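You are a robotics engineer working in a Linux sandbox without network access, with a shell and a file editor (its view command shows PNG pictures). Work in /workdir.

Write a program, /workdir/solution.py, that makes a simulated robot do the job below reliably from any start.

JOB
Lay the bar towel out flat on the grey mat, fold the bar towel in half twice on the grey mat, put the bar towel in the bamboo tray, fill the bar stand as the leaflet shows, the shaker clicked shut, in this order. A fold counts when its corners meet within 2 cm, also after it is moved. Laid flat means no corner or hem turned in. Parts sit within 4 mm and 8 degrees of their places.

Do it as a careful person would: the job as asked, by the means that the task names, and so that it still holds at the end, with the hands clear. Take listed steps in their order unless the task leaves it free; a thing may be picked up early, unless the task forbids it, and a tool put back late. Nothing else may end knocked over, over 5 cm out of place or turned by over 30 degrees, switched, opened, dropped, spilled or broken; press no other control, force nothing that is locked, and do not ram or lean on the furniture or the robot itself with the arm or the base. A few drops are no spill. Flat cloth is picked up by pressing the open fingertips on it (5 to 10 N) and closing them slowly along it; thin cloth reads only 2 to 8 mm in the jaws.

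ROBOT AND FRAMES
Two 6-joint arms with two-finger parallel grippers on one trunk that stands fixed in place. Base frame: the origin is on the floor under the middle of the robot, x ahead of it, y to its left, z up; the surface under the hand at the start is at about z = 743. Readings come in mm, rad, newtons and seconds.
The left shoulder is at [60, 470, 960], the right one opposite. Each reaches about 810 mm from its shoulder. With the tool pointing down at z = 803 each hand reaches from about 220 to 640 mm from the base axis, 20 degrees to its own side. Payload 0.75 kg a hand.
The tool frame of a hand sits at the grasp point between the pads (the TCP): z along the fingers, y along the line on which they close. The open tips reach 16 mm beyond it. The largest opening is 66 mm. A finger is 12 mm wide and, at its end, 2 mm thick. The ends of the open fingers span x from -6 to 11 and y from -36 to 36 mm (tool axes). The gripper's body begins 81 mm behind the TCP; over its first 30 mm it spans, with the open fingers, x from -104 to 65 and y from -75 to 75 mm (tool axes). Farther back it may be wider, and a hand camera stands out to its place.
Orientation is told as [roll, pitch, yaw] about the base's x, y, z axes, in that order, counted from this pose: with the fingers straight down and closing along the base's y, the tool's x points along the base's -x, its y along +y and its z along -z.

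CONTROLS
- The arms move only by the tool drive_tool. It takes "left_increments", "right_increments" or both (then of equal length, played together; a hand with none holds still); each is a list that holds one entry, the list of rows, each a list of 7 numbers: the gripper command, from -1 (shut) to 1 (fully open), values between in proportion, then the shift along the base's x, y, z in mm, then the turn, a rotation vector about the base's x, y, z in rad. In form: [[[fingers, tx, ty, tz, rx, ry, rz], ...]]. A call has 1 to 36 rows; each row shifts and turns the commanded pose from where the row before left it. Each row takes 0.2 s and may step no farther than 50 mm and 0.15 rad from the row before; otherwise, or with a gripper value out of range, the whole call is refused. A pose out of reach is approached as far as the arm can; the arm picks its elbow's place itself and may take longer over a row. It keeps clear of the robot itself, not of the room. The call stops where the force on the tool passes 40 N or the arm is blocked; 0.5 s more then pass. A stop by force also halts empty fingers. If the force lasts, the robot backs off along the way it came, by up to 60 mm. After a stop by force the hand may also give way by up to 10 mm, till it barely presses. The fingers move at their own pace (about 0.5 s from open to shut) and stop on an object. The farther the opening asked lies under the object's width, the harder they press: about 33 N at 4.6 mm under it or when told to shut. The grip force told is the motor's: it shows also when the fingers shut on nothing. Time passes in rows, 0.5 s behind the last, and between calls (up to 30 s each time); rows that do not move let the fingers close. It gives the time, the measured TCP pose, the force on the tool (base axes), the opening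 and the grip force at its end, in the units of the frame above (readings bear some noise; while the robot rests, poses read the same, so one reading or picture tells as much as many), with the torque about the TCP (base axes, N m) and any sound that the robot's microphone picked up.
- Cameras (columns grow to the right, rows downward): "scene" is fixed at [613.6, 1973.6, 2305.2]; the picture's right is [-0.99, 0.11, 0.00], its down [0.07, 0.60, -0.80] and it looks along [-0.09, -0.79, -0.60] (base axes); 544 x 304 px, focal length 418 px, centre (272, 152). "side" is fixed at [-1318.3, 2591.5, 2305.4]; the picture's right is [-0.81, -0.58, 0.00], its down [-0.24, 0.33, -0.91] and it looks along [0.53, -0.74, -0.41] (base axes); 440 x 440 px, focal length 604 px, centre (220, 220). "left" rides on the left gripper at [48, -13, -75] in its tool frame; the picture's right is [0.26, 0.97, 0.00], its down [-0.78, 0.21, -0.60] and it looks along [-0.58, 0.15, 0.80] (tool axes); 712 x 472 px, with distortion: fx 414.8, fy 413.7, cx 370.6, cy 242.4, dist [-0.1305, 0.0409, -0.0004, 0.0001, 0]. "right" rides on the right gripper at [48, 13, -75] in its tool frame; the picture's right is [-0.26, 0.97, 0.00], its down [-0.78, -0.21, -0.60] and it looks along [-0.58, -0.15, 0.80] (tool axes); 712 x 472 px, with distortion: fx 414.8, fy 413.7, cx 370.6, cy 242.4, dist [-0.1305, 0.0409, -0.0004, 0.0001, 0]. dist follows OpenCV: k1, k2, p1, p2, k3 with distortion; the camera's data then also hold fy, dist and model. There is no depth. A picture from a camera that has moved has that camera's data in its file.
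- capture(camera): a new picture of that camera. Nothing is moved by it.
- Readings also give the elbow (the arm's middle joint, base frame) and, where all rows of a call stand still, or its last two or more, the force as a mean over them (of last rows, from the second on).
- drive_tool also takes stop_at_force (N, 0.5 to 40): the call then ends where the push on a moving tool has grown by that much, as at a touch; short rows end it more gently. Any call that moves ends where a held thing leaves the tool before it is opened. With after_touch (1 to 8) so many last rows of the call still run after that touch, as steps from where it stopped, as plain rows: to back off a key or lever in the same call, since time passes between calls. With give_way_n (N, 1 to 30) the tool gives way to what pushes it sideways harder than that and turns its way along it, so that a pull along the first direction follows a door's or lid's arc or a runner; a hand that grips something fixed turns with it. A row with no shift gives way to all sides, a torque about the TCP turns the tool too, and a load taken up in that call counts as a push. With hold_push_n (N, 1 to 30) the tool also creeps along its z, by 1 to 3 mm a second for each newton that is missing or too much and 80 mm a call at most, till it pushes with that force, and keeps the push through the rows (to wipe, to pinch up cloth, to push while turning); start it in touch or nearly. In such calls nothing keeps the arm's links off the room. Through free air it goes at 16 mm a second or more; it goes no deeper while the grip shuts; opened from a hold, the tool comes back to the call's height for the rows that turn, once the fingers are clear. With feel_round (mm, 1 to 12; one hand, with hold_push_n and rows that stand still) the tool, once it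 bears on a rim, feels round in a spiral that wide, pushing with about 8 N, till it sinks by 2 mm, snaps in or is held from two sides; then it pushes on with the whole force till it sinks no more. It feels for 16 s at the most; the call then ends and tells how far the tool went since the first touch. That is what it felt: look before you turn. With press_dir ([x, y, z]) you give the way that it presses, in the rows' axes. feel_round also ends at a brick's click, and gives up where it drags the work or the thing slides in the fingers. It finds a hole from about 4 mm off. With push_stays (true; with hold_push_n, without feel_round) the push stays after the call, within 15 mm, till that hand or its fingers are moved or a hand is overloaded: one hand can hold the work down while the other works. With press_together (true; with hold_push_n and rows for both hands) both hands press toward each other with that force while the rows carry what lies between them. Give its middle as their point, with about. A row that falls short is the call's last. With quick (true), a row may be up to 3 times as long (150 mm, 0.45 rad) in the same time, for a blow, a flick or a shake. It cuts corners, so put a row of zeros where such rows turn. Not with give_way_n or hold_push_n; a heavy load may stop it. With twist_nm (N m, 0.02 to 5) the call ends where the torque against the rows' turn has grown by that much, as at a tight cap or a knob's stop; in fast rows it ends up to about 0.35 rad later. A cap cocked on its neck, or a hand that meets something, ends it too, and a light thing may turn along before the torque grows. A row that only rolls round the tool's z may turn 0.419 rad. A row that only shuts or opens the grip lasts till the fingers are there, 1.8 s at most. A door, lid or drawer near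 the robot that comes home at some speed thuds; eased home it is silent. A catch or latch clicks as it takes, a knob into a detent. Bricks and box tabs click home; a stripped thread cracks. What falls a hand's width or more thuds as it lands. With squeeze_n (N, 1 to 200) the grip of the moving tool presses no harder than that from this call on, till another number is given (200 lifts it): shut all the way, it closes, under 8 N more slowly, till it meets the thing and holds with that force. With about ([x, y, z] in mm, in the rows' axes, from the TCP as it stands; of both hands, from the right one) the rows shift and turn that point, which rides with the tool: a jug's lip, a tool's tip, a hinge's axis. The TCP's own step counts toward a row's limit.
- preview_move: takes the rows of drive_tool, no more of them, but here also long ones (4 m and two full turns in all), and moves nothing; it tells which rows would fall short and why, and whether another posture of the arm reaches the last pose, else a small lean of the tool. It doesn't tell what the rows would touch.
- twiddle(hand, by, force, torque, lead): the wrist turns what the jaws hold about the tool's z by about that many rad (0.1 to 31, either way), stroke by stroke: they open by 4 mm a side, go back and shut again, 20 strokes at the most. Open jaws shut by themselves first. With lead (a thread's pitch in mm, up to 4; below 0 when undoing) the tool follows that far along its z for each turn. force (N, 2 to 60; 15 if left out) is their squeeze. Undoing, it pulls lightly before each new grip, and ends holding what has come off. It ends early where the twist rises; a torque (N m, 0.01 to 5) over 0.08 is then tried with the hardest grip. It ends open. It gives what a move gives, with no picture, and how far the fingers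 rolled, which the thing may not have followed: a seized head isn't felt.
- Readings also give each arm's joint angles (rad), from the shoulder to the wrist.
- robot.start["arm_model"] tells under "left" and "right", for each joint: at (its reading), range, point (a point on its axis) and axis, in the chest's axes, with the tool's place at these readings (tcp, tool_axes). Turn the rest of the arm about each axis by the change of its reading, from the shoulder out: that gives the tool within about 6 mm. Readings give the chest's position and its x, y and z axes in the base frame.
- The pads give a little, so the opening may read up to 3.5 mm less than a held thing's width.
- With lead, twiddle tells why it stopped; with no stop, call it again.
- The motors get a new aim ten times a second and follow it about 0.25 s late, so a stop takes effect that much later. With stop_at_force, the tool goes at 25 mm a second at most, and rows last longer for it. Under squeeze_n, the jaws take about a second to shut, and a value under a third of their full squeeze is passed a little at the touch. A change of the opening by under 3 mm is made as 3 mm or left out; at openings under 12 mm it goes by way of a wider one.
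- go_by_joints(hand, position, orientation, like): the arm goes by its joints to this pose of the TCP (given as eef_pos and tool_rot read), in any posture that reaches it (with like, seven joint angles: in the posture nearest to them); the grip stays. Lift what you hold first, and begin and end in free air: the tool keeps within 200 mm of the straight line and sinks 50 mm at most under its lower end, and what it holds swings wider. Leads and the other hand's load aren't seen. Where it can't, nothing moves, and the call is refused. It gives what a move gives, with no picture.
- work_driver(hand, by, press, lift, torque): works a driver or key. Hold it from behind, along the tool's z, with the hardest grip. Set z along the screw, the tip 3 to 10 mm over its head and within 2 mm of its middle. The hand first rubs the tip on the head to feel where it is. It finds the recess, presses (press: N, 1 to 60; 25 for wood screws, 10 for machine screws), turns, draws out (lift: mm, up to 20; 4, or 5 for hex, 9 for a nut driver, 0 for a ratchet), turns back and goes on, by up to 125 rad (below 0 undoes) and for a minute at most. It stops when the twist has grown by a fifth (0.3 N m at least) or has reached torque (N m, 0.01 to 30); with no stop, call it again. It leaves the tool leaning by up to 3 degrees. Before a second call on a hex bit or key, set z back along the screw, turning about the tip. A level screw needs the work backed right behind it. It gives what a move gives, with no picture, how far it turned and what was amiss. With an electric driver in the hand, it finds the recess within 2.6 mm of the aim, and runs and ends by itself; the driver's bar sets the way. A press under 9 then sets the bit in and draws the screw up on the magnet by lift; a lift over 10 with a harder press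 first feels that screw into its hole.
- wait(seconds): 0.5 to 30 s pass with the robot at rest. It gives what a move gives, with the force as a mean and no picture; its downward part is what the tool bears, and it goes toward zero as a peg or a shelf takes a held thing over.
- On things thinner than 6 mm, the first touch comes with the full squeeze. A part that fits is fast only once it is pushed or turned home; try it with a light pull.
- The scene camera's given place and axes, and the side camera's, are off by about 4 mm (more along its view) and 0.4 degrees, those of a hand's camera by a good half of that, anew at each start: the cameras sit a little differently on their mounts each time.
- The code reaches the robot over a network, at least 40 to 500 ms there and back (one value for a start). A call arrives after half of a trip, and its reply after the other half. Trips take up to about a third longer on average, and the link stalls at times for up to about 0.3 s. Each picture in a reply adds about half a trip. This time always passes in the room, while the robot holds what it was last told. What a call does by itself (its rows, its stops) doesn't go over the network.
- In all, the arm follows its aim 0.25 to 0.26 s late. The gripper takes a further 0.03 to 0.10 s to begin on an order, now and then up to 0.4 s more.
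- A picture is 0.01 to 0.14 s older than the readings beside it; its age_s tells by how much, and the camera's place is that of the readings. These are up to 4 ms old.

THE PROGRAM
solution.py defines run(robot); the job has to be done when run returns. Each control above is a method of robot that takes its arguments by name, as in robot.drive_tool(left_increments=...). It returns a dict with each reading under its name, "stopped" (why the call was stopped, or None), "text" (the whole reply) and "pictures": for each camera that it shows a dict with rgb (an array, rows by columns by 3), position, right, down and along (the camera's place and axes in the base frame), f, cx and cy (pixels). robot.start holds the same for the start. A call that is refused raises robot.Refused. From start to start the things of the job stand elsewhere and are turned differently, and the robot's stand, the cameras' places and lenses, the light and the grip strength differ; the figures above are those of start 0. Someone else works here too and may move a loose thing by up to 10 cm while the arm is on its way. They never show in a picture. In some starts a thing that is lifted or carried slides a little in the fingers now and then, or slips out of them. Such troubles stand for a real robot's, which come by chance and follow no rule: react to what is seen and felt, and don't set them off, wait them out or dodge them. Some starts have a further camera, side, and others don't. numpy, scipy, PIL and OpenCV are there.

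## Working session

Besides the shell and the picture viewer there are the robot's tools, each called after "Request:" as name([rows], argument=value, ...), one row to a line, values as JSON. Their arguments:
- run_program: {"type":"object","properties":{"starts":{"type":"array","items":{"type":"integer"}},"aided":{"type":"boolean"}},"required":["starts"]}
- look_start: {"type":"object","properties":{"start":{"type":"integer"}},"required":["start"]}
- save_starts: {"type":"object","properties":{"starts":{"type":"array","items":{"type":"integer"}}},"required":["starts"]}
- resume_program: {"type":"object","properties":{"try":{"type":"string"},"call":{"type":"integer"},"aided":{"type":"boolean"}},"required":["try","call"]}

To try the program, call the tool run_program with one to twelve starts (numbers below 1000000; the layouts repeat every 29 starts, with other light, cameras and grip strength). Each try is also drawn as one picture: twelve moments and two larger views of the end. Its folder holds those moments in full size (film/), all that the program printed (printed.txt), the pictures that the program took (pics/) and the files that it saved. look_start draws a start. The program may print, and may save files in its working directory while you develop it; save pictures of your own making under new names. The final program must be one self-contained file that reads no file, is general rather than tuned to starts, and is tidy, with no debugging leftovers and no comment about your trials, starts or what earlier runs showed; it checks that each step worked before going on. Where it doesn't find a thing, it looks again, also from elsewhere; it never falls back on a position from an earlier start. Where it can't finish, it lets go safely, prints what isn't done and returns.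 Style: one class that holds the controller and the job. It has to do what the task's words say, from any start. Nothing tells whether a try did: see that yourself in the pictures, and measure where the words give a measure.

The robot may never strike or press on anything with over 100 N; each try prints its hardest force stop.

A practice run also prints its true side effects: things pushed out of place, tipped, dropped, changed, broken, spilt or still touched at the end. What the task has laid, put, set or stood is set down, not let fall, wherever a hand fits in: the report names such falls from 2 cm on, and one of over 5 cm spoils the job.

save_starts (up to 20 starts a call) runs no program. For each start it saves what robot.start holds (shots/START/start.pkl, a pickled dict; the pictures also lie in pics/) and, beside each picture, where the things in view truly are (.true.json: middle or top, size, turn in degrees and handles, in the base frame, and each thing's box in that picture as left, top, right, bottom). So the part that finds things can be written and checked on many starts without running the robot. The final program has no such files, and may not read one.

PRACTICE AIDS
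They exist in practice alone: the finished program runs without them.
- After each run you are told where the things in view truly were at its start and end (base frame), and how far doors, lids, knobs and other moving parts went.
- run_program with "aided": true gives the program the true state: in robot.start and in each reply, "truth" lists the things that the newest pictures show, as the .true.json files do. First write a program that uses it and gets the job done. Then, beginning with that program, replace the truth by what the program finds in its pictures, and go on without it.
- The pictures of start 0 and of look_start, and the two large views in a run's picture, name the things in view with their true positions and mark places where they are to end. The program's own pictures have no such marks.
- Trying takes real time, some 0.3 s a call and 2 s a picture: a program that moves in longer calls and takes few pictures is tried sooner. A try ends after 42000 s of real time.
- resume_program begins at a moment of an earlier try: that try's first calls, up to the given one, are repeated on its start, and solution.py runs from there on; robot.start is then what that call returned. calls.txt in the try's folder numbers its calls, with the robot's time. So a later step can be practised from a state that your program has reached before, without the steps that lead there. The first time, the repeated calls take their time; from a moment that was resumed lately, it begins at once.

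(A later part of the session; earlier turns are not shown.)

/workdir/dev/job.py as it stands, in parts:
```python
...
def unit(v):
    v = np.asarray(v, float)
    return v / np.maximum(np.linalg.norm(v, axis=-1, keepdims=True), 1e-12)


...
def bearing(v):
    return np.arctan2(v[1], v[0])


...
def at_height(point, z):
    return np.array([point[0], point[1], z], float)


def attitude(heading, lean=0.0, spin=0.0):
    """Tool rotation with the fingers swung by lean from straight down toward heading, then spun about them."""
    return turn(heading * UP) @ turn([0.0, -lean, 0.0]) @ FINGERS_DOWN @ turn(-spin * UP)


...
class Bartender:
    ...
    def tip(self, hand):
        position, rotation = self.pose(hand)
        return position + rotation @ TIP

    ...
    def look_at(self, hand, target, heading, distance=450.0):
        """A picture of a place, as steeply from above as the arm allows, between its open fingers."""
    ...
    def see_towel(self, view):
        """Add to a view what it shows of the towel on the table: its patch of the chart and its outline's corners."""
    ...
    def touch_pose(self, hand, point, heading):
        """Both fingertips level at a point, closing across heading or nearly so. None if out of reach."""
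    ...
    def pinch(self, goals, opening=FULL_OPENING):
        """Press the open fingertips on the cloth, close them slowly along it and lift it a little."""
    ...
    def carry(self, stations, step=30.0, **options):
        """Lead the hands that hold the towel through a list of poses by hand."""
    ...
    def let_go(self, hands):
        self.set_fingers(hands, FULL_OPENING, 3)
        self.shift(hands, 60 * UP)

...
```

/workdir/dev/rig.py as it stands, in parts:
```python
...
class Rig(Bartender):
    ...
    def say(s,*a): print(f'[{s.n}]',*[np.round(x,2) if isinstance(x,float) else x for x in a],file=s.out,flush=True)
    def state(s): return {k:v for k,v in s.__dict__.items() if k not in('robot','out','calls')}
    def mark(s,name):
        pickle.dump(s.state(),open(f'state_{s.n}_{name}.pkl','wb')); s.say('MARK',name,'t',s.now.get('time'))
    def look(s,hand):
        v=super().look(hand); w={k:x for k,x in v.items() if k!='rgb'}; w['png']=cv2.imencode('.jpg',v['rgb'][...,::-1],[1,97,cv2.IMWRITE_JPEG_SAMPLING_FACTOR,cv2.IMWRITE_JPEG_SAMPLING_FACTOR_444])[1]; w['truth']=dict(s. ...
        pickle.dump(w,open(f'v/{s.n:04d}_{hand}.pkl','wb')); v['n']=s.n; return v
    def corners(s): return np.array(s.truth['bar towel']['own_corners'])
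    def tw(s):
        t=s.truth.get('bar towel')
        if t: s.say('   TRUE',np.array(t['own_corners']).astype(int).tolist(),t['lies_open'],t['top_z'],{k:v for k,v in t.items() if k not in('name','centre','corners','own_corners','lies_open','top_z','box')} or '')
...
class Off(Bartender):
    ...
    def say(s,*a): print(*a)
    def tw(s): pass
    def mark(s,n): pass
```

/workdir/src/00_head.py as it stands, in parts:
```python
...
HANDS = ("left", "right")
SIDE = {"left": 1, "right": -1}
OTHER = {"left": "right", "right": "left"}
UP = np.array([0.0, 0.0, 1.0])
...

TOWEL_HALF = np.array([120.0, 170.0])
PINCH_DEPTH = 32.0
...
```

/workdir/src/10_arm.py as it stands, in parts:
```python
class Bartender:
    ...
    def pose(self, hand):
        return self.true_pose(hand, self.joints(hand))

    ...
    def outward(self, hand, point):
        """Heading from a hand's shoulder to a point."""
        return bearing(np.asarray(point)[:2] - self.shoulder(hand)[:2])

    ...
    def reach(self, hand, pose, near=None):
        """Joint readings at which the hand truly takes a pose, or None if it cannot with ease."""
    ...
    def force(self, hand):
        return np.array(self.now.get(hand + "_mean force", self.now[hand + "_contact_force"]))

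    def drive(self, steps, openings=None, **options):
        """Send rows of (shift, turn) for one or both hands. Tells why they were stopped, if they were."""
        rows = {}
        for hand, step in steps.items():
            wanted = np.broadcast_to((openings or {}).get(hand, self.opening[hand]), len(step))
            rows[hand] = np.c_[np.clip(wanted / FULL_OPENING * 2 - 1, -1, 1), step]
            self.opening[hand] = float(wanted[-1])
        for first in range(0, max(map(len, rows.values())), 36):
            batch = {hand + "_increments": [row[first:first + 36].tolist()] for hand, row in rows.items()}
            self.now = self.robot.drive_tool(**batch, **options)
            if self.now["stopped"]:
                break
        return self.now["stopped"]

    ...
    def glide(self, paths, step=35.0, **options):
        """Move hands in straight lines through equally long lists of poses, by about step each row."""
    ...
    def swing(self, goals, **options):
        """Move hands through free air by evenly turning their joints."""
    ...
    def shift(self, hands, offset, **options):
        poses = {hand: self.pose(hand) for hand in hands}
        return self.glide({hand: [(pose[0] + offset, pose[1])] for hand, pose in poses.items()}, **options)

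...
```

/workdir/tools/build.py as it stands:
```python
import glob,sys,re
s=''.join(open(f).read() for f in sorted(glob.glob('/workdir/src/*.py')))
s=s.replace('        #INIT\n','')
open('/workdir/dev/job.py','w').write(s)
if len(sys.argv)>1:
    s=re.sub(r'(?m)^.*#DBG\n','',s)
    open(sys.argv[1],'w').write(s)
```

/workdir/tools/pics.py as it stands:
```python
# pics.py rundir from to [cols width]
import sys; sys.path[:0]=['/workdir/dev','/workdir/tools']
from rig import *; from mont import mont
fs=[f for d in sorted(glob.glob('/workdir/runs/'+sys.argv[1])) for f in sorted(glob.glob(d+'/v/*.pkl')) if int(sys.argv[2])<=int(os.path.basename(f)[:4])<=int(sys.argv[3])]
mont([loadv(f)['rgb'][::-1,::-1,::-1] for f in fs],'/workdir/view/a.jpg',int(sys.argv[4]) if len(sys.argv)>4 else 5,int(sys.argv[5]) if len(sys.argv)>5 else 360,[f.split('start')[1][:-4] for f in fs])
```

View /workdir/view/a.jpg

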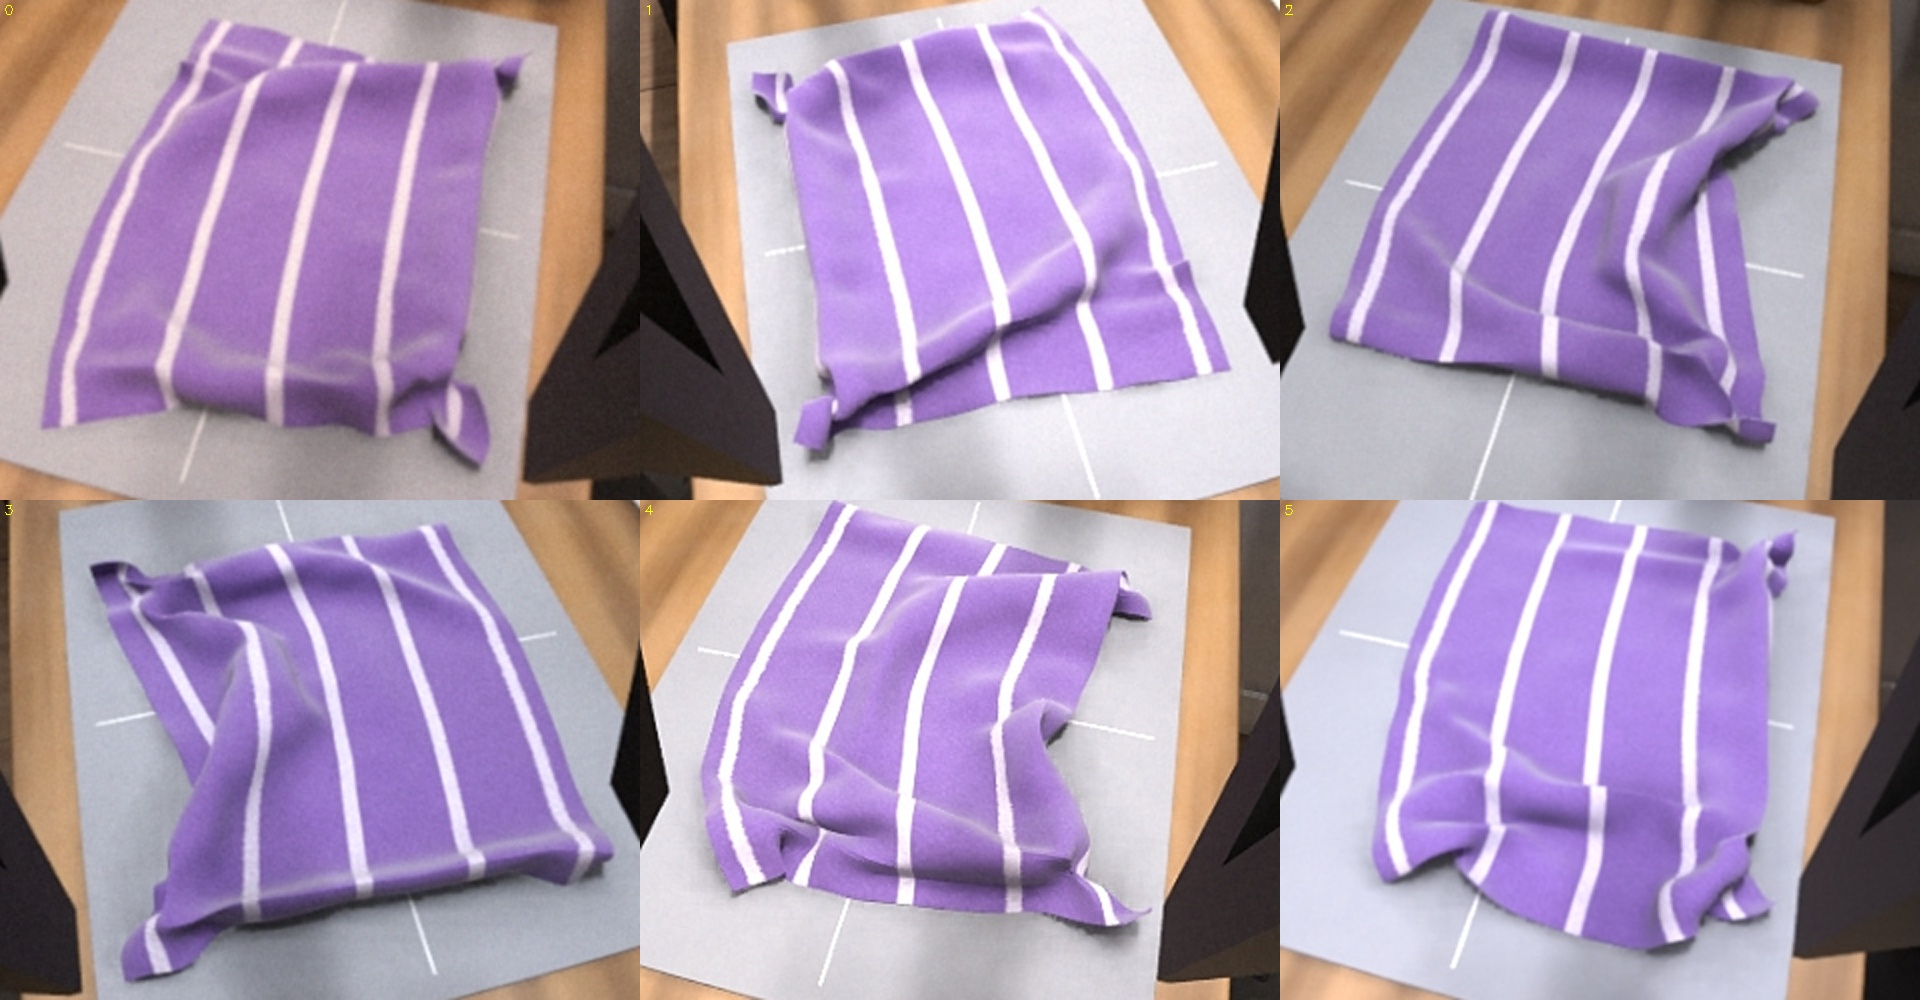

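```bash
cd /workdir && sed -i 's/TOWEL_HALF = np.array(\[120.0, 170.0\])/TOWEL_HALF = np.array([140.0, 190.0])/' src/00_head.py && python3 tools/build.py && cat > dev/ex.py <<'E'
from rig import *
def go(main,state=None):
    def run(robot):
        b=Rig(robot,state(robot) if callable(state) else state)
        try: main(b)
        except Exception: b.say(traceback.format_exc()[-700:])
        b.mark('end')
    return run
def st(run,name):
    def f(robot):
        s=int(re.search(r'start(\d+)',os.getcwd()).group(1))
        return sorted(glob.glob(f'/workdir/runs/{run}_start{s}/state_*_{name}.pkl'))[-1]
    return f
def overview(b,hands=HANDS):
    g={}
    for h in hands:
        R=attitude(-SIDE[h]*1.57,0.0)
        p=b.mat+[-70,SIDE[h]*310,340]
        while b.reach(h,(p,R)) is None: p=p+[0,SIDE[h]*8,-3]
        g[h]=(p,R)
    b.opening={h:66 for h in HANDS}
    b.swing(g)
    vs=[b.see_towel(b.look(h)) for h in hands]; b.tw(); return vs
def tc(b): return b.corners()+b.mat-b.truth['grey mat']['top']
def down(b,h,p,heading=None):
    heading=b.outward(h,p) if heading is None else heading
    q,R=b.touch_pose(h,at_height(p,744),heading)
    b.swing({h:(q+60*UP,R)}); b.glide({h:[(q+4*UP,R)]},25)
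def hold(b,h,p,n=14):
    b.opening[h]=40; down(b,h,p); b.drive({h:np.zeros((4,6))},hold_push_n=n,press_dir=[0,0,-1],push_stays=True)
def wipe(b,h,p,q,n=2,w=0):
    b.opening[h]=w; down(b,h,p); b.drive({h:np.zeros((3,6))},hold_push_n=n,press_dir=[0,0,-1])
    e,R=b.touch_pose(h,at_height(q,b.tip(h)[2]),b.outward(h,q))
    b.glide({h:[(e,R)]},15,hold_push_n=n,press_dir=[0,0,-1]); b.say('wiped',b.tip(h)-q,b.force(h)); b.shift([h],50*UP)
E
cat > solution.py <<'E'
import sys; sys.path.insert(0,'/workdir/dev')
from ex import *
def main(b):
    cs=tc(b); m=cs.mean(0)
    if b.start_no==0:
        for h,idx in (('left',(0,1)),('right',(3,2))):
            o=OTHER[h]; hold(b,o,m+[0,SIDE[o]*90,0])
            for i in idx:
                u=unit(cs[i]-m); wipe(b,h,cs[i]-110*u,cs[i]+45*u)
            b.shift([o],60*UP)
        overview(b)
        cs=tc(b); m=cs.mean(0)
        for h,i,j in (('left',0,3),('right',3,0)):
            o=OTHER[h]; hold(b,o,cs[j]*0.7+cs[i]*0.3+[45,0,0])
            wipe(b,h,cs[j]*0.35+cs[i]*0.65+[25,0,0],cs[i]+[25,SIDE[h]*50,0]); b.shift([o],60*UP)
        overview(b)
    else:
        g={}
        for h,i in (('left',1),('right',2)):
            u=unit([-1,-SIDE[h],0]); g[h]=b.touch_pose(h,at_height(cs[i]+20*u,744),bearing(u))
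        b.pinch(g,54); b.tw()
        P={h:b.pose(h) for h in HANDS}; b.say([ (bearing(-P[h][1][:,0]),P[h][1][2,2]) for h in HANDS])
        way=((-60,330),(-170,320),(-170,280),(-60,150),(50,50),(120,24))
        b.carry([{h:(b.mat+[x-15,SIDE[h]*163,z],P[h][1]) for h in HANDS} for x,z in way]); b.let_go(HANDS)
        overview(b)
run=go(main,st('012','laid'))
E
```

```text
(no output)
```

Request:
resume_program(try="012_start0", call=92, aided=true)

```text
start 0: the program ran to its end; ended at 294 s after 52 calls; force stops 1, the hardest at 55 N; side effects: none; picture: runs/013_start0/film.png
truly, at the start (base frame, mm): bar towel middle [674.0, -397.0, 763.0], its own corners [[721.0, -451.0, 752.0], [776.0, -385.0, 743.0], [745.0, -347.0, 758.0], [612.0, -490.0, 741.0]], 19% lying open; grey mat top [456.0, -30.0, 743.0], turned -90.0 degrees; towel tray top [392.0, -413.0, 746.0], turned -86.0 degrees; bamboo bar stand middle [597.0, 416.0, 755.0], turned 65.0 degrees; gold shaker tin middle [389.0, 514.0, 790.0], turned -4.0 degrees; gold jigger middle [357.0, 265.0, 777.0], turned -46.0 degrees; small bitters bottle middle [382.0, 429.0, 785.0], turned 95.0 degrees; wooden muddler middle [327.0, 443.0, 802.0], turned -121.0 degrees; gold strainer dome middle [447.0, 260.0, 764.0], turned -162.0 degrees; gold shaker cap middle [418.0, 361.0, 751.0], turned 12.0 degrees
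truly, at the end (base frame, mm): bar towel middle [426.0, -31.0, 748.0], its own corners [[276.0, 135.0, 744.0], [453.0, 78.0, 751.0], [578.0, -209.0, 744.0], [330.0, -200.0, 744.0]], 78% lying open; grey mat top [456.0, -30.0, 743.0], turned -90.0 degrees; towel tray top [392.0, -413.0, 746.0], turned -86.0 degrees; bamboo bar stand middle [597.0, 416.0, 755.0], turned 65.0 degrees; gold shaker tin middle [389.0, 514.0, 790.0], turned -4.0 degrees; gold jigger middle [357.0, 265.0, 777.0], turned -46.0 degrees; small bitters bottle middle [382.0, 429.0, 785.0], turned 95.0 degrees; wooden muddler middle [327.0, 443.0, 802.0], turned -121.0 degrees; gold strainer dome middle [447.0, 260.0, 764.0], turned -162.0 degrees; gold shaker cap middle [418.0, 361.0, 751.0], turned 12.0 degrees; bamboo tray middle [392.0, -413.0, 751.0], turned -86.0 degrees
```

Request:
resume_program(try="012_start15", call=90, aided=true)

```text
start 15: the program ran to its end; ended at 152 s after 5 calls; force stops 0; side effects: bar towel is still touched; picture: runs/014_start15/film.png
truly, at the start (base frame, mm): bar towel middle [577.0, -488.0, 761.0], its own corners [[611.0, -560.0, 741.0], [681.0, -503.0, 741.0], [658.0, -450.0, 742.0], [511.0, -578.0, 741.0]], 20% lying open; grey mat top [406.0, -80.0, 743.0], turned -90.0 degrees; towel tray top [356.0, -472.0, 746.0], turned -91.0 degrees; bamboo bar stand middle [551.0, 321.0, 755.0], turned -87.0 degrees; gold shaker tin middle [409.0, 382.0, 790.0], turned -158.0 degrees; gold jigger middle [336.0, 318.0, 777.0], turned 172.0 degrees; small bitters bottle middle [276.0, 428.0, 785.0], turned -103.0 degrees; wooden muddler middle [407.0, 236.0, 802.0], turned -87.0 degrees; gold strainer dome middle [340.0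, 218.0, 764.0], turned 91.0 degrees; bamboo tray middle [356.0, -472.0, 751.0], turned -91.0 degrees
truly, at the end (base frame, mm): bar towel middle [383.0, -45.0, 755.0], its own corners [[263.0, 107.0, 759.0], [469.0, 90.0, 747.0], [504.0, -222.0, 772.0], [260.0, -196.0, 748.0]], 68% lying open; grey mat top [406.0, -80.0, 743.0], turned -90.0 degrees; towel tray top [356.0, -472.0, 746.0], turned -91.0 degrees; bamboo bar stand middle [551.0, 321.0, 755.0], turned -87.0 degrees; gold shaker tin middle [409.0, 382.0, 790.0], turned -158.0 degrees; gold jigger middle [336.0, 318.0, 777.0], turned 172.0 degrees; small bitters bottle middle [276.0, 428.0, 785.0], turned -103.0 degrees; wooden muddler middle [407.0, 236.0, 802.0], turned -87.0 degrees; gold strainer dome middle [340.0, 218.0, 764.0], turned 91.0 degrees; bamboo tray middle [356.0, -472.0, 751.0], turned -91.0 degrees; leaflet middle [766.0, 184.0, 873.0], turned -90.0 degrees
```

```bash
cd /workdir; cat runs/01[34]_*/out.txt | cut -c1-200; python3 tools/tw.py '01[34]_start*' 75 200 4 480
```

```text
[99] wiped [  5.3  -7.8 -11.9] [ 5.4 -6.9  5.5]
[104] wiped [-3.2  0.3 -1.4] [-8.8  3.3  3.1]
[113] wiped [ -4.5  -4.6 -29.3] [ 2.3  3.5 -2.3]
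[118] wiped [-1.   6.2  2. ] [-8.7 -2.1  3.5]
[123]    TRUE [[275, 135, 744], [453, 79, 752], [582, -208, 744], [339, -204, 744]] 0.79 776.0 
[130] wiped [-0.9  0.6 57.3] [ 3.3 -4.2 -2.3]
[139] wiped [-40.5  46.   24.7] [ 3.   3.  -2.5]
[144]    TRUE [[276, 135, 744], [453, 78, 751], [578, -209, 744], [330, -200, 744]] 0.78 776.0 
[144] MARK end t 292.1
[95] pinch {'left': 2.6, 'right': 2.4}
[95]    TRUE [[263, 107, 759], [469, 90, 747], [504, -222, 772], [260, -196, 748]] 0.68 792.0 
[95] [(np.float64(-2.3661482326863417), np.float64(-0.9999529518059559)), (np.float64(2.358166625314451), np.float64(-0.9999838841032124))]
[95] Traceback (most recent call last):
  File "/workdir/dev/ex.py", line 5, in run
    try: main(b)
         ~~~~^^^
  File "solution.py", line 24, in main
    b.carry([{h:(b.mat+[x-15,SIDE[h]*163,z],P[h][1]) for h in HANDS} for x,z in way]); b.let_go(HANDS)
    ~~~~~~~^^^^^^^^^^^^^^^^^^^^^^^^^^^^^^^^^^^^^^^^^^^^^^^^^^^^^^^^^^^^^^^^^^^^^^^^^^
  File "/workdir/dev/job.py", line 707, in carry
    stopped = self.glide({hand: [poses[hand] for poses in stations] for hand in stations[0]}, step, **options)
  File "/workdir/dev/job.py", line 372, in glide
    raise Trouble(f"the {hand} hand cannot reach {np.round(pose[0])}")
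job.Trouble: the left hand cannot reach [509.  90. 767.]

[95] MARK end t 151.8
4 0.07369732856750488
```

View /workdir/view/a.jpg

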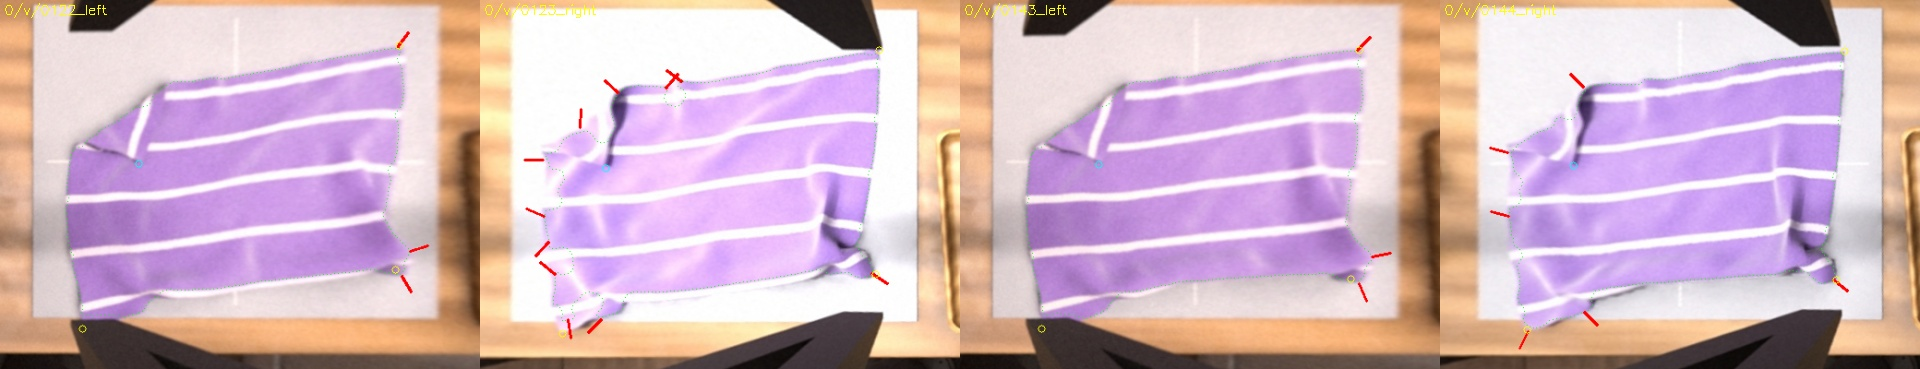

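```bash
cd /workdir && cut -c1-250 runs/013_start0/moves.txt | sed "s/'press_dir': \[0, 0, -1\]//; s/drive_tool //" | awk 'NR<=13 || NR>=29'; ls runs/013_start0/film | head -20
```

```text
93 {} t 195.0 real 2 ('r', 9, [428.2, -107.4, 827.2], [-3.9, -3.0, 0.9], 39.6)  
94 {} t 196.6 real 2 ('r', 3, [431.3, -100.4, 765.8], [-3.4, -3.9, 2.8], 39.6)  
95 {'hold_push_n': 14, , 'push_stays': True} t 198.4 real 6 ('r', 4, [433.0, -99.0, 761.0], [-10.1, -11.2, 19.8], 39.2)  
96 {} t 201.2 real 8 ('l', 9, [377.1, 47.8, 825.1], [-4.3, 4.4, -0.4], 0.0)  
97 {} t 202.9 real 4 ('l', 3, [382.4, 48.0, 762.6], [-3.5, 4.7, 1.9], 0.0)  
98 {'hold_push_n': 2, } t 204.5 real 5 ('l', 3, [383.7, 47.2, 760.6], [-4.6, 6.6, 5.9], 0.0)  
99 {'hold_push_n': 2, } t 207.8 real 14 ('l', 11, [286.2, 160.9, 760.1], [5.4, -6.9, 5.5], 0.0)  
100 {} t 209.3 real 7 ('l', 2, [276.3, 168.7, 798.9], [-0.2, 1.5, -3.5], 0.0)  
101 {} t 212.4 real 12 ('l', 10, [487.5, 79.1, 829.1], [-8.0, 6.7, 1.3], 0.0)  
102 {} t 214.1 real 6 ('l', 3, [489.5, 73.4, 766.3], [-0.1, -0.3, 1.0], 0.0)  
103 {'hold_push_n': 2, } t 215.6 real 7 ('l', 3, [490.3, 72.7, 762.1], [0.2, -0.1, 1.8], 0.0)  
104 {'hold_push_n': 2, } t 218.9 real 15 ('l', 11, [562.0, 209.4, 756.4], [-8.8, 3.3, 3.1], 0.0)  
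105 {} t 220.4 real 6 ('l', 2, [559.6, 212.9, 793.9], [-0.2, 0.4, -2.2], 0.0)  
121 {} t 252.8 real 2 ('l', 10, [386.3, 281.3, 1089.5], [5.3, -3.9, 1.7], 66.0) ('r', 10, [385.9, -341.8, 1084.4], [4.3, 1.5, 1.3], 65.6)  
124 {} t 257.4 real 2 ('r', 9, [367.7, -94.9, 821.3], [-3.3, -4.0, 0.6], 39.6)  
125 {} t 258.9 real 1 ('r', 3, [366.5, -98.7, 764.1], [1.5, 1.1, 1.2], 39.6)  
126 {'hold_push_n': 14, , 'push_stays': True} t 260.8 real 7 ('r', 4, [365.7, -99.4, 761.5], [-7.4, -8.7, 20.2], 39.6)  
127 {} t 263.8 real 12 ('l', 10, [337.0, 31.0, 839.1], [-2.7, 6.1, 1.0], 0.0)  ['left hand out of reach, approached as far as the arm can: row 10 (row 10: the arm would meet the other arm; short by 22.0 mm and 0.035 rad)']
128 {} t 265.1 real 5 ('l', 4, [337.1, 30.9, 839.0], [-2.3, 6.2, 2.2], 0.0)  ['left hand out of reach, approached as far as the arm can: row 1 (row 1: the arm would meet the other arm; short by 22.0 mm and 0.017 rad)']
129 {'hold_push_n': 2, } t 266.5 real 6 ('l', 3, [337.3, 30.4, 838.2], [-2.2, 7.3, 2.2], 0.0)  ["left hand out of reach, approached as far as the arm can: row 2 (row 2: the arm would meet the robot's body; short by 0
130 {'hold_push_n': 2, } t 269.8 real 12 ('l', 11, [301.3, 187.0, 817.1], [3.3, -4.2, -2.3], 0.0)  
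131 {} t 271.2 real 6 ('l', 2, [301.4, 188.6, 866.6], [-0.4, 0.0, -3.2], 0.0)  
132 {} t 272.7 real 5 ('r', 2, [366.7, -99.3, 811.1], [-0.7, -0.9, -2.0], 39.6)  
133 {} t 274.7 real 1 ('l', 5, [355.3, 41.1, 838.3], [-5.6, 23.7, 11.3], 40.0)  
134 {} t 276.9 real 1 ('l', 4, [350.0, 21.6, 788.7], [0.8, -1.5, -0.4], 40.0) stopped in row 4 (left hand): the force on the tool passed its limit at 55 N (the readings are from after the stop) (hand on the other arm); the commanded pose i
135 {'hold_push_n': 14, , 'push_stays': True} t 278.7 real 1 ('l', 4, [353.4, 18.3, 780.5], [-0.3, 0.6, 4.0], 40.0)  
136 {} t 280.2 real 3 ('r', 2, [382.5, -131.1, 797.7], [20.1, -17.7, -12.7], 0.0)  ['right hand out of reach, approached as far as the arm can: row 2 (row 2: the arm would meet the other arm; short by 4.0 mm and 0.017 rad)']
137 {} t 281.4 real 1 ('r', 3, [382.5, -131.1, 797.5], [19.7, -19.1, -13.9], 0.0)  ['right hand out of reach, approached as far as the arm can: row 1 (row 1: the arm would meet the other arm; short by 35.0 mm and 0.07 rad)']
138 {'hold_push_n': 2, } t 283.1 real 3 ('r', 3, [383.3, -129.6, 794.4], [17.4, -20.5, -10.4], 0.0)  
139 {'hold_push_n': 2, } t 285.9 real 9 ('r', 9, [324.8, -206.2, 785.4], [3.0, 3.0, -2.5], 0.0)  
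140 {} t 287.5 real 4 ('r', 2, [324.9, -208.6, 833.9], [0.2, -0.9, -3.4], 0.0)  
141 {} t 288.9 real 4 ('l', 2, [346.6, 23.4, 813.4], [0.0, 0.3, -1.8], 40.0)  
142 {} t 292.1 real 2 ('l', 10, [386.2, 283.3, 1081.7], [5.3, -2.9, 1.2], 66.0) ('r', 10, [388.2, -337.0, 1086.5], [0.6, -0.2, -2.5], 65.6)  
00_0s.png
01_17s.png
02_39s.png
03_56s.png
04_77s.png
05_98s.png
06_125s.png
07_153s.png
08_186s.png
09_219s.png
10_257s.png
11_294s.png
```

View /workdir/runs/013_start0/film.png

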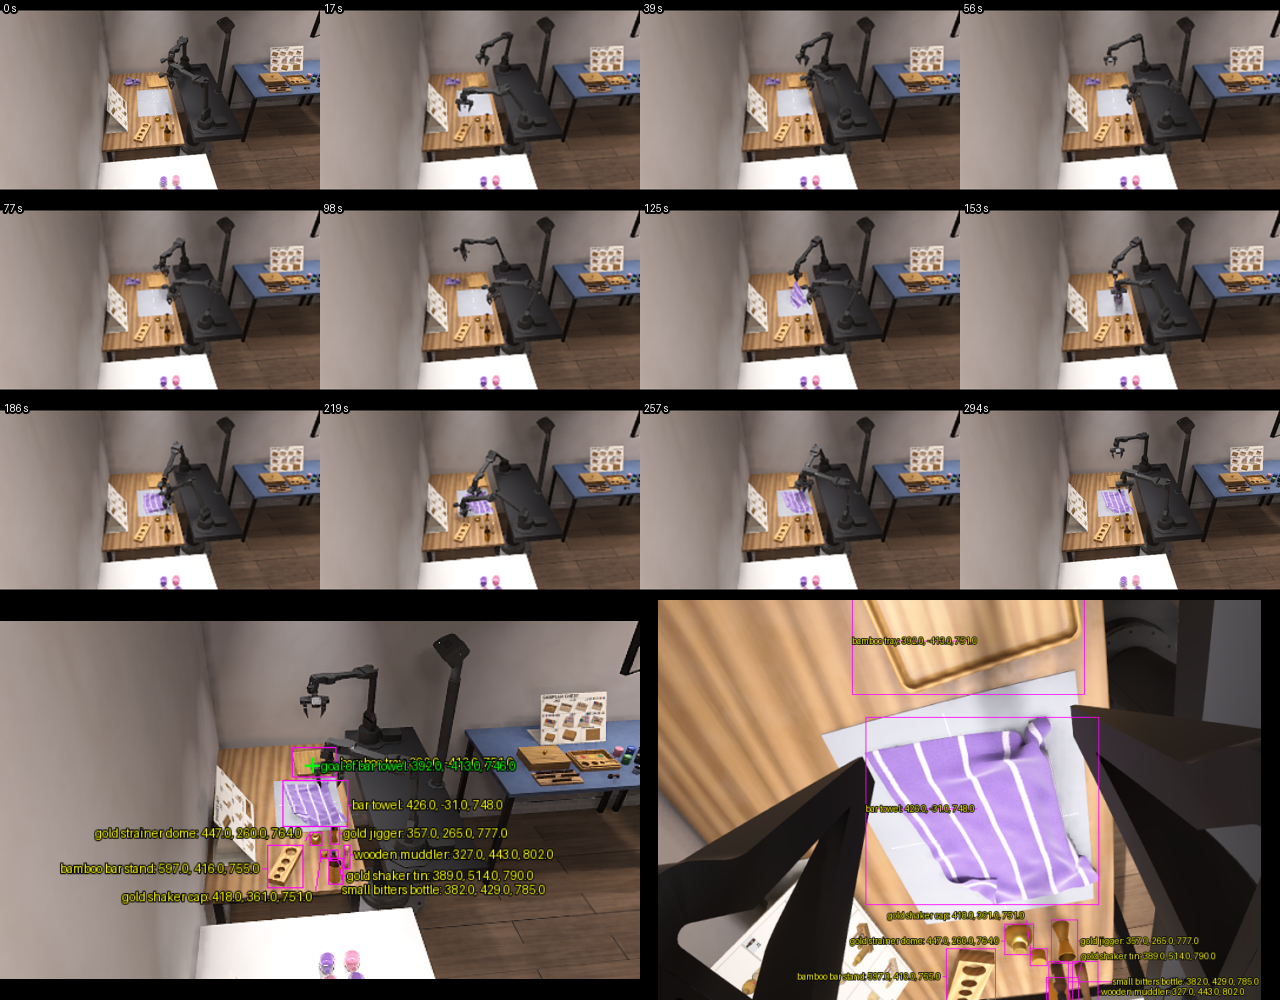

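```bash
cd /workdir
cat >> dev/ex.py <<'E'
def spread(b,hands,w,n=4):
    ramp=np.r_[[0]*4,np.arange(8,w,8),w,w]
    b.drive({h:np.zeros((len(ramp),6)) for h in hands},{h:ramp for h in hands},hold_push_n=n,press_dir=[0,0,-1])
def closeups(b,idx):
    cs=tc(b)
    for h,i in idx: b.look_at(h,cs[i],b.outward(h,cs[i]),200)
def runno(): return int(re.search(r'runs/(\d+)',os.getcwd()).group(1))
E
cat > solution.py <<'E'
import sys; sys.path.insert(0,'/workdir/dev')
from ex import *
def main(b):
    cs=tc(b); k=runno()-15
    V={'bis':lambda s:([-11,-s*11],s*0.785),'x':lambda s:([-33,-s*12],-s*1.57),'y':lambda s:([-12,-s*33],0.),'along':lambda s:([-14,-s*14],-s*0.785),
       'xe':lambda s:([-12,-s*12],-s*1.57),'ye':lambda s:([-12,-s*12],0.)}
    var=[('bis','x'),('along','y'),('ye','xe')][k]
    g={}
    for h,i,n in zip(HANDS,(1,2),var):
        o,hd=V[n](SIDE[h]); g[h]=b.touch_pose(h,at_height(cs[i][:2]+o,744),hd)
    b.pinch(g,52); b.tw()
    way=((-160,330),(-280,320),(-280,280),(-170,140),(-60,40),(0,8))
    b.carry([{h:(at_height([g['right'][0][0]+x,g[h][0][1]+SIDE[h]*22],760+z),g[h][1]) for h in HANDS} for x,z in way]); b.tw()
    spread(b,HANDS,52); b.shift(HANDS,60*UP)
    overview(b); closeups(b,(('left',1),('right',2)))
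run=go(main,st('012','laid'))
E
```

```text
(no output)
```

Request:
resume_program(try="012_start15", call=90, aided=true)

```text
start 15: the program ran to its end; ended at 180 s after 15 calls; force stops 0; side effects: none; picture: runs/015_start15/film.png
truly, at the start (base frame, mm): bar towel middle [577.0, -488.0, 761.0], its own corners [[611.0, -560.0, 741.0], [681.0, -503.0, 741.0], [658.0, -450.0, 742.0], [511.0, -578.0, 741.0]], 20% lying open; grey mat top [406.0, -80.0, 743.0], turned -90.0 degrees; towel tray top [356.0, -472.0, 746.0], turned -91.0 degrees; bamboo bar stand middle [551.0, 321.0, 755.0], turned -87.0 degrees; gold shaker tin middle [409.0, 382.0, 790.0], turned -158.0 degrees; gold jigger middle [336.0, 318.0, 777.0], turned 172.0 degrees; small bitters bottle middle [276.0, 428.0, 785.0], turned -103.0 degrees; wooden muddler middle [407.0, 236.0, 802.0], turned -87.0 degrees; gold strainer dome middle [340.0, 218.0, 764.0], turned 91.0 degrees; bamboo tray middle [356.0, -472.0, 751.0], turned -91.0 degrees
truly, at the end (base frame, mm): bar towel middle [364.0, -49.0, 749.0], its own corners [[219.0, 119.0, 751.0], [426.0, 93.0, 744.0], [487.0, -204.0, 744.0], [256.0, -246.0, 744.0]], 81% lying open; grey mat top [406.0, -80.0, 743.0], turned -90.0 degrees; towel tray top [356.0, -472.0, 746.0], turned -91.0 degrees; bamboo bar stand middle [551.0, 321.0, 755.0], turned -87.0 degrees; gold shaker tin middle [409.0, 382.0, 790.0], turned -158.0 degrees; gold jigger middle [336.0, 318.0, 777.0], turned 172.0 degrees; small bitters bottle middle [276.0, 428.0, 785.0], turned -103.0 degrees; wooden muddler middle [407.0, 236.0, 802.0], turned -87.0 degrees; gold strainer dome middle [340.0, 218.0, 764.0], turned 91.0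 degrees; bamboo tray middle [356.0, -472.0, 751.0], turned -91.0 degrees; leaflet middle [766.0, 184.0, 873.0], turned -90.0 degrees
```

```bash
cd /workdir; cat runs/015_*/out.txt | cut -c1-200
```

```text
[95] pinch {'left': 4.4, 'right': 2.2}
[95]    TRUE [[262, 106, 759], [492, 88, 752], [477, -219, 750], [261, -201, 750]] 0.67 787.0 
[96]    TRUE [[219, 120, 747], [426, 93, 744], [474, -225, 745], [251, -245, 744]] 0.81 787.0 
[101]    TRUE [[219, 119, 751], [426, 93, 744], [487, -204, 744], [256, -246, 744]] 0.81 781.0 
[105] MARK end t 179.8
```

Request:
resume_program(try="012_start15", call=90, aided=true)

```text
start 15: the program ran to its end; ended at 178 s after 15 calls; force stops 0; side effects: none; picture: runs/016_start15/film.png
truly, at the start (base frame, mm): bar towel middle [577.0, -488.0, 761.0], its own corners [[611.0, -560.0, 741.0], [681.0, -503.0, 741.0], [658.0, -450.0, 742.0], [511.0, -578.0, 741.0]], 20% lying open; grey mat top [406.0, -80.0, 743.0], turned -90.0 degrees; towel tray top [356.0, -472.0, 746.0], turned -91.0 degrees; bamboo bar stand middle [551.0, 321.0, 755.0], turned -87.0 degrees; gold shaker tin middle [409.0, 382.0, 790.0], turned -158.0 degrees; gold jigger middle [336.0, 318.0, 777.0], turned 172.0 degrees; small bitters bottle middle [276.0, 428.0, 785.0], turned -103.0 degrees; wooden muddler middle [407.0, 236.0, 802.0], turned -87.0 degrees; gold strainer dome middle [340.0, 218.0, 764.0], turned 91.0 degrees; bamboo tray middle [356.0, -472.0, 751.0], turned -91.0 degrees
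truly, at the end (base frame, mm): bar towel middle [391.0, -56.0, 748.0], its own corners [[270.0, 101.0, 756.0], [484.0, 72.0, 744.0], [495.0, -230.0, 745.0], [243.0, -218.0, 744.0]], 82% lying open; grey mat top [406.0, -80.0, 743.0], turned -90.0 degrees; towel tray top [356.0, -472.0, 746.0], turned -91.0 degrees; bamboo bar stand middle [551.0, 321.0, 755.0], turned -87.0 degrees; gold shaker tin middle [409.0, 382.0, 790.0], turned -158.0 degrees; gold jigger middle [336.0, 318.0, 777.0], turned 172.0 degrees; small bitters bottle middle [276.0, 428.0, 785.0], turned -103.0 degrees; wooden muddler middle [407.0, 236.0, 802.0], turned -87.0 degrees; gold strainer dome middle [340.0, 218.0, 764.0], turned 91.0 degrees; bamboo tray middle [356.0, -472.0, 751.0], turned -91.0 degrees; leaflet middle [766.0, 184.0, 873.0], turned -90.0 degrees
```

Request:
resume_program(try="012_start15", call=90, aided=true)

```text
start 15: the program ran to its end; ended at 177 s after 15 calls; force stops 0; side effects: none; picture: runs/017_start15/film.png
truly, at the start (base frame, mm): bar towel middle [577.0, -488.0, 761.0], its own corners [[611.0, -560.0, 741.0], [681.0, -503.0, 741.0], [658.0, -450.0, 742.0], [511.0, -578.0, 741.0]], 20% lying open; grey mat top [406.0, -80.0, 743.0], turned -90.0 degrees; towel tray top [356.0, -472.0, 746.0], turned -91.0 degrees; bamboo bar stand middle [551.0, 321.0, 755.0], turned -87.0 degrees; gold shaker tin middle [409.0, 382.0, 790.0], turned -158.0 degrees; gold jigger middle [336.0, 318.0, 777.0], turned 172.0 degrees; small bitters bottle middle [276.0, 428.0, 785.0], turned -103.0 degrees; wooden muddler middle [407.0, 236.0, 802.0], turned -87.0 degrees; gold strainer dome middle [340.0, 218.0, 764.0], turned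 91.0 degrees; bamboo tray middle [356.0, -472.0, 751.0], turned -91.0 degrees
truly, at the end (base frame, mm): bar towel middle [385.0, -24.0, 747.0], its own corners [[249.0, 77.0, 744.0], [498.0, 110.0, 746.0], [511.0, -182.0, 744.0], [265.0, -214.0, 744.0]], 79% lying open; grey mat top [406.0, -80.0, 743.0], turned -90.0 degrees; towel tray top [356.0, -472.0, 746.0], turned -91.0 degrees; bamboo bar stand middle [551.0, 321.0, 755.0], turned -87.0 degrees; gold shaker tin middle [409.0, 382.0, 790.0], turned -158.0 degrees; gold jigger middle [336.0, 318.0, 777.0], turned 172.0 degrees; small bitters bottle middle [276.0, 428.0, 785.0], turned -103.0 degrees; wooden muddler middle [407.0, 236.0, 802.0], turned -87.0 degrees; gold strainer dome middle [340.0, 218.0, 764.0], turned 91.0 degrees; leaflet middle [766.0, 184.0, 873.0], turned -90.0 degrees; bamboo tray middle [356.0, -472.0, 751.0], turned -91.0 degrees
```

```bash
cd /workdir; cat runs/01[67]_*/out.txt | cut -c1-200; python3 tools/pics.py '01[567]_start*' 90 200 4 480
```

```text
[95] pinch {'left': 3.2, 'right': 2.4}
[95]    TRUE [[259, 114, 755], [473, 69, 756], [507, -193, 747], [258, -198, 751]] 0.7 779.0 
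[96]    TRUE [[268, 107, 747], [485, 75, 744], [508, -209, 747], [242, -215, 744]] 0.82 779.0 
[101]    TRUE [[270, 101, 756], [484, 72, 744], [495, -230, 745], [243, -218, 744]] 0.82 773.0 
[105] MARK end t 177.5
[95] pinch {'left': 4.0, 'right': 2.8}
[95]    TRUE [[258, 112, 757], [488, 70, 757], [496, -218, 761], [264, -204, 749]] 0.71 786.0 
[96]    TRUE [[243, 76, 745], [491, 79, 766], [490, -218, 759], [253, -226, 744]] 0.78 795.0 
[101]    TRUE [[249, 77, 744], [498, 110, 746], [511, -182, 744], [265, -214, 744]] 0.79 775.0 
[105] MARK end t 176.7
```

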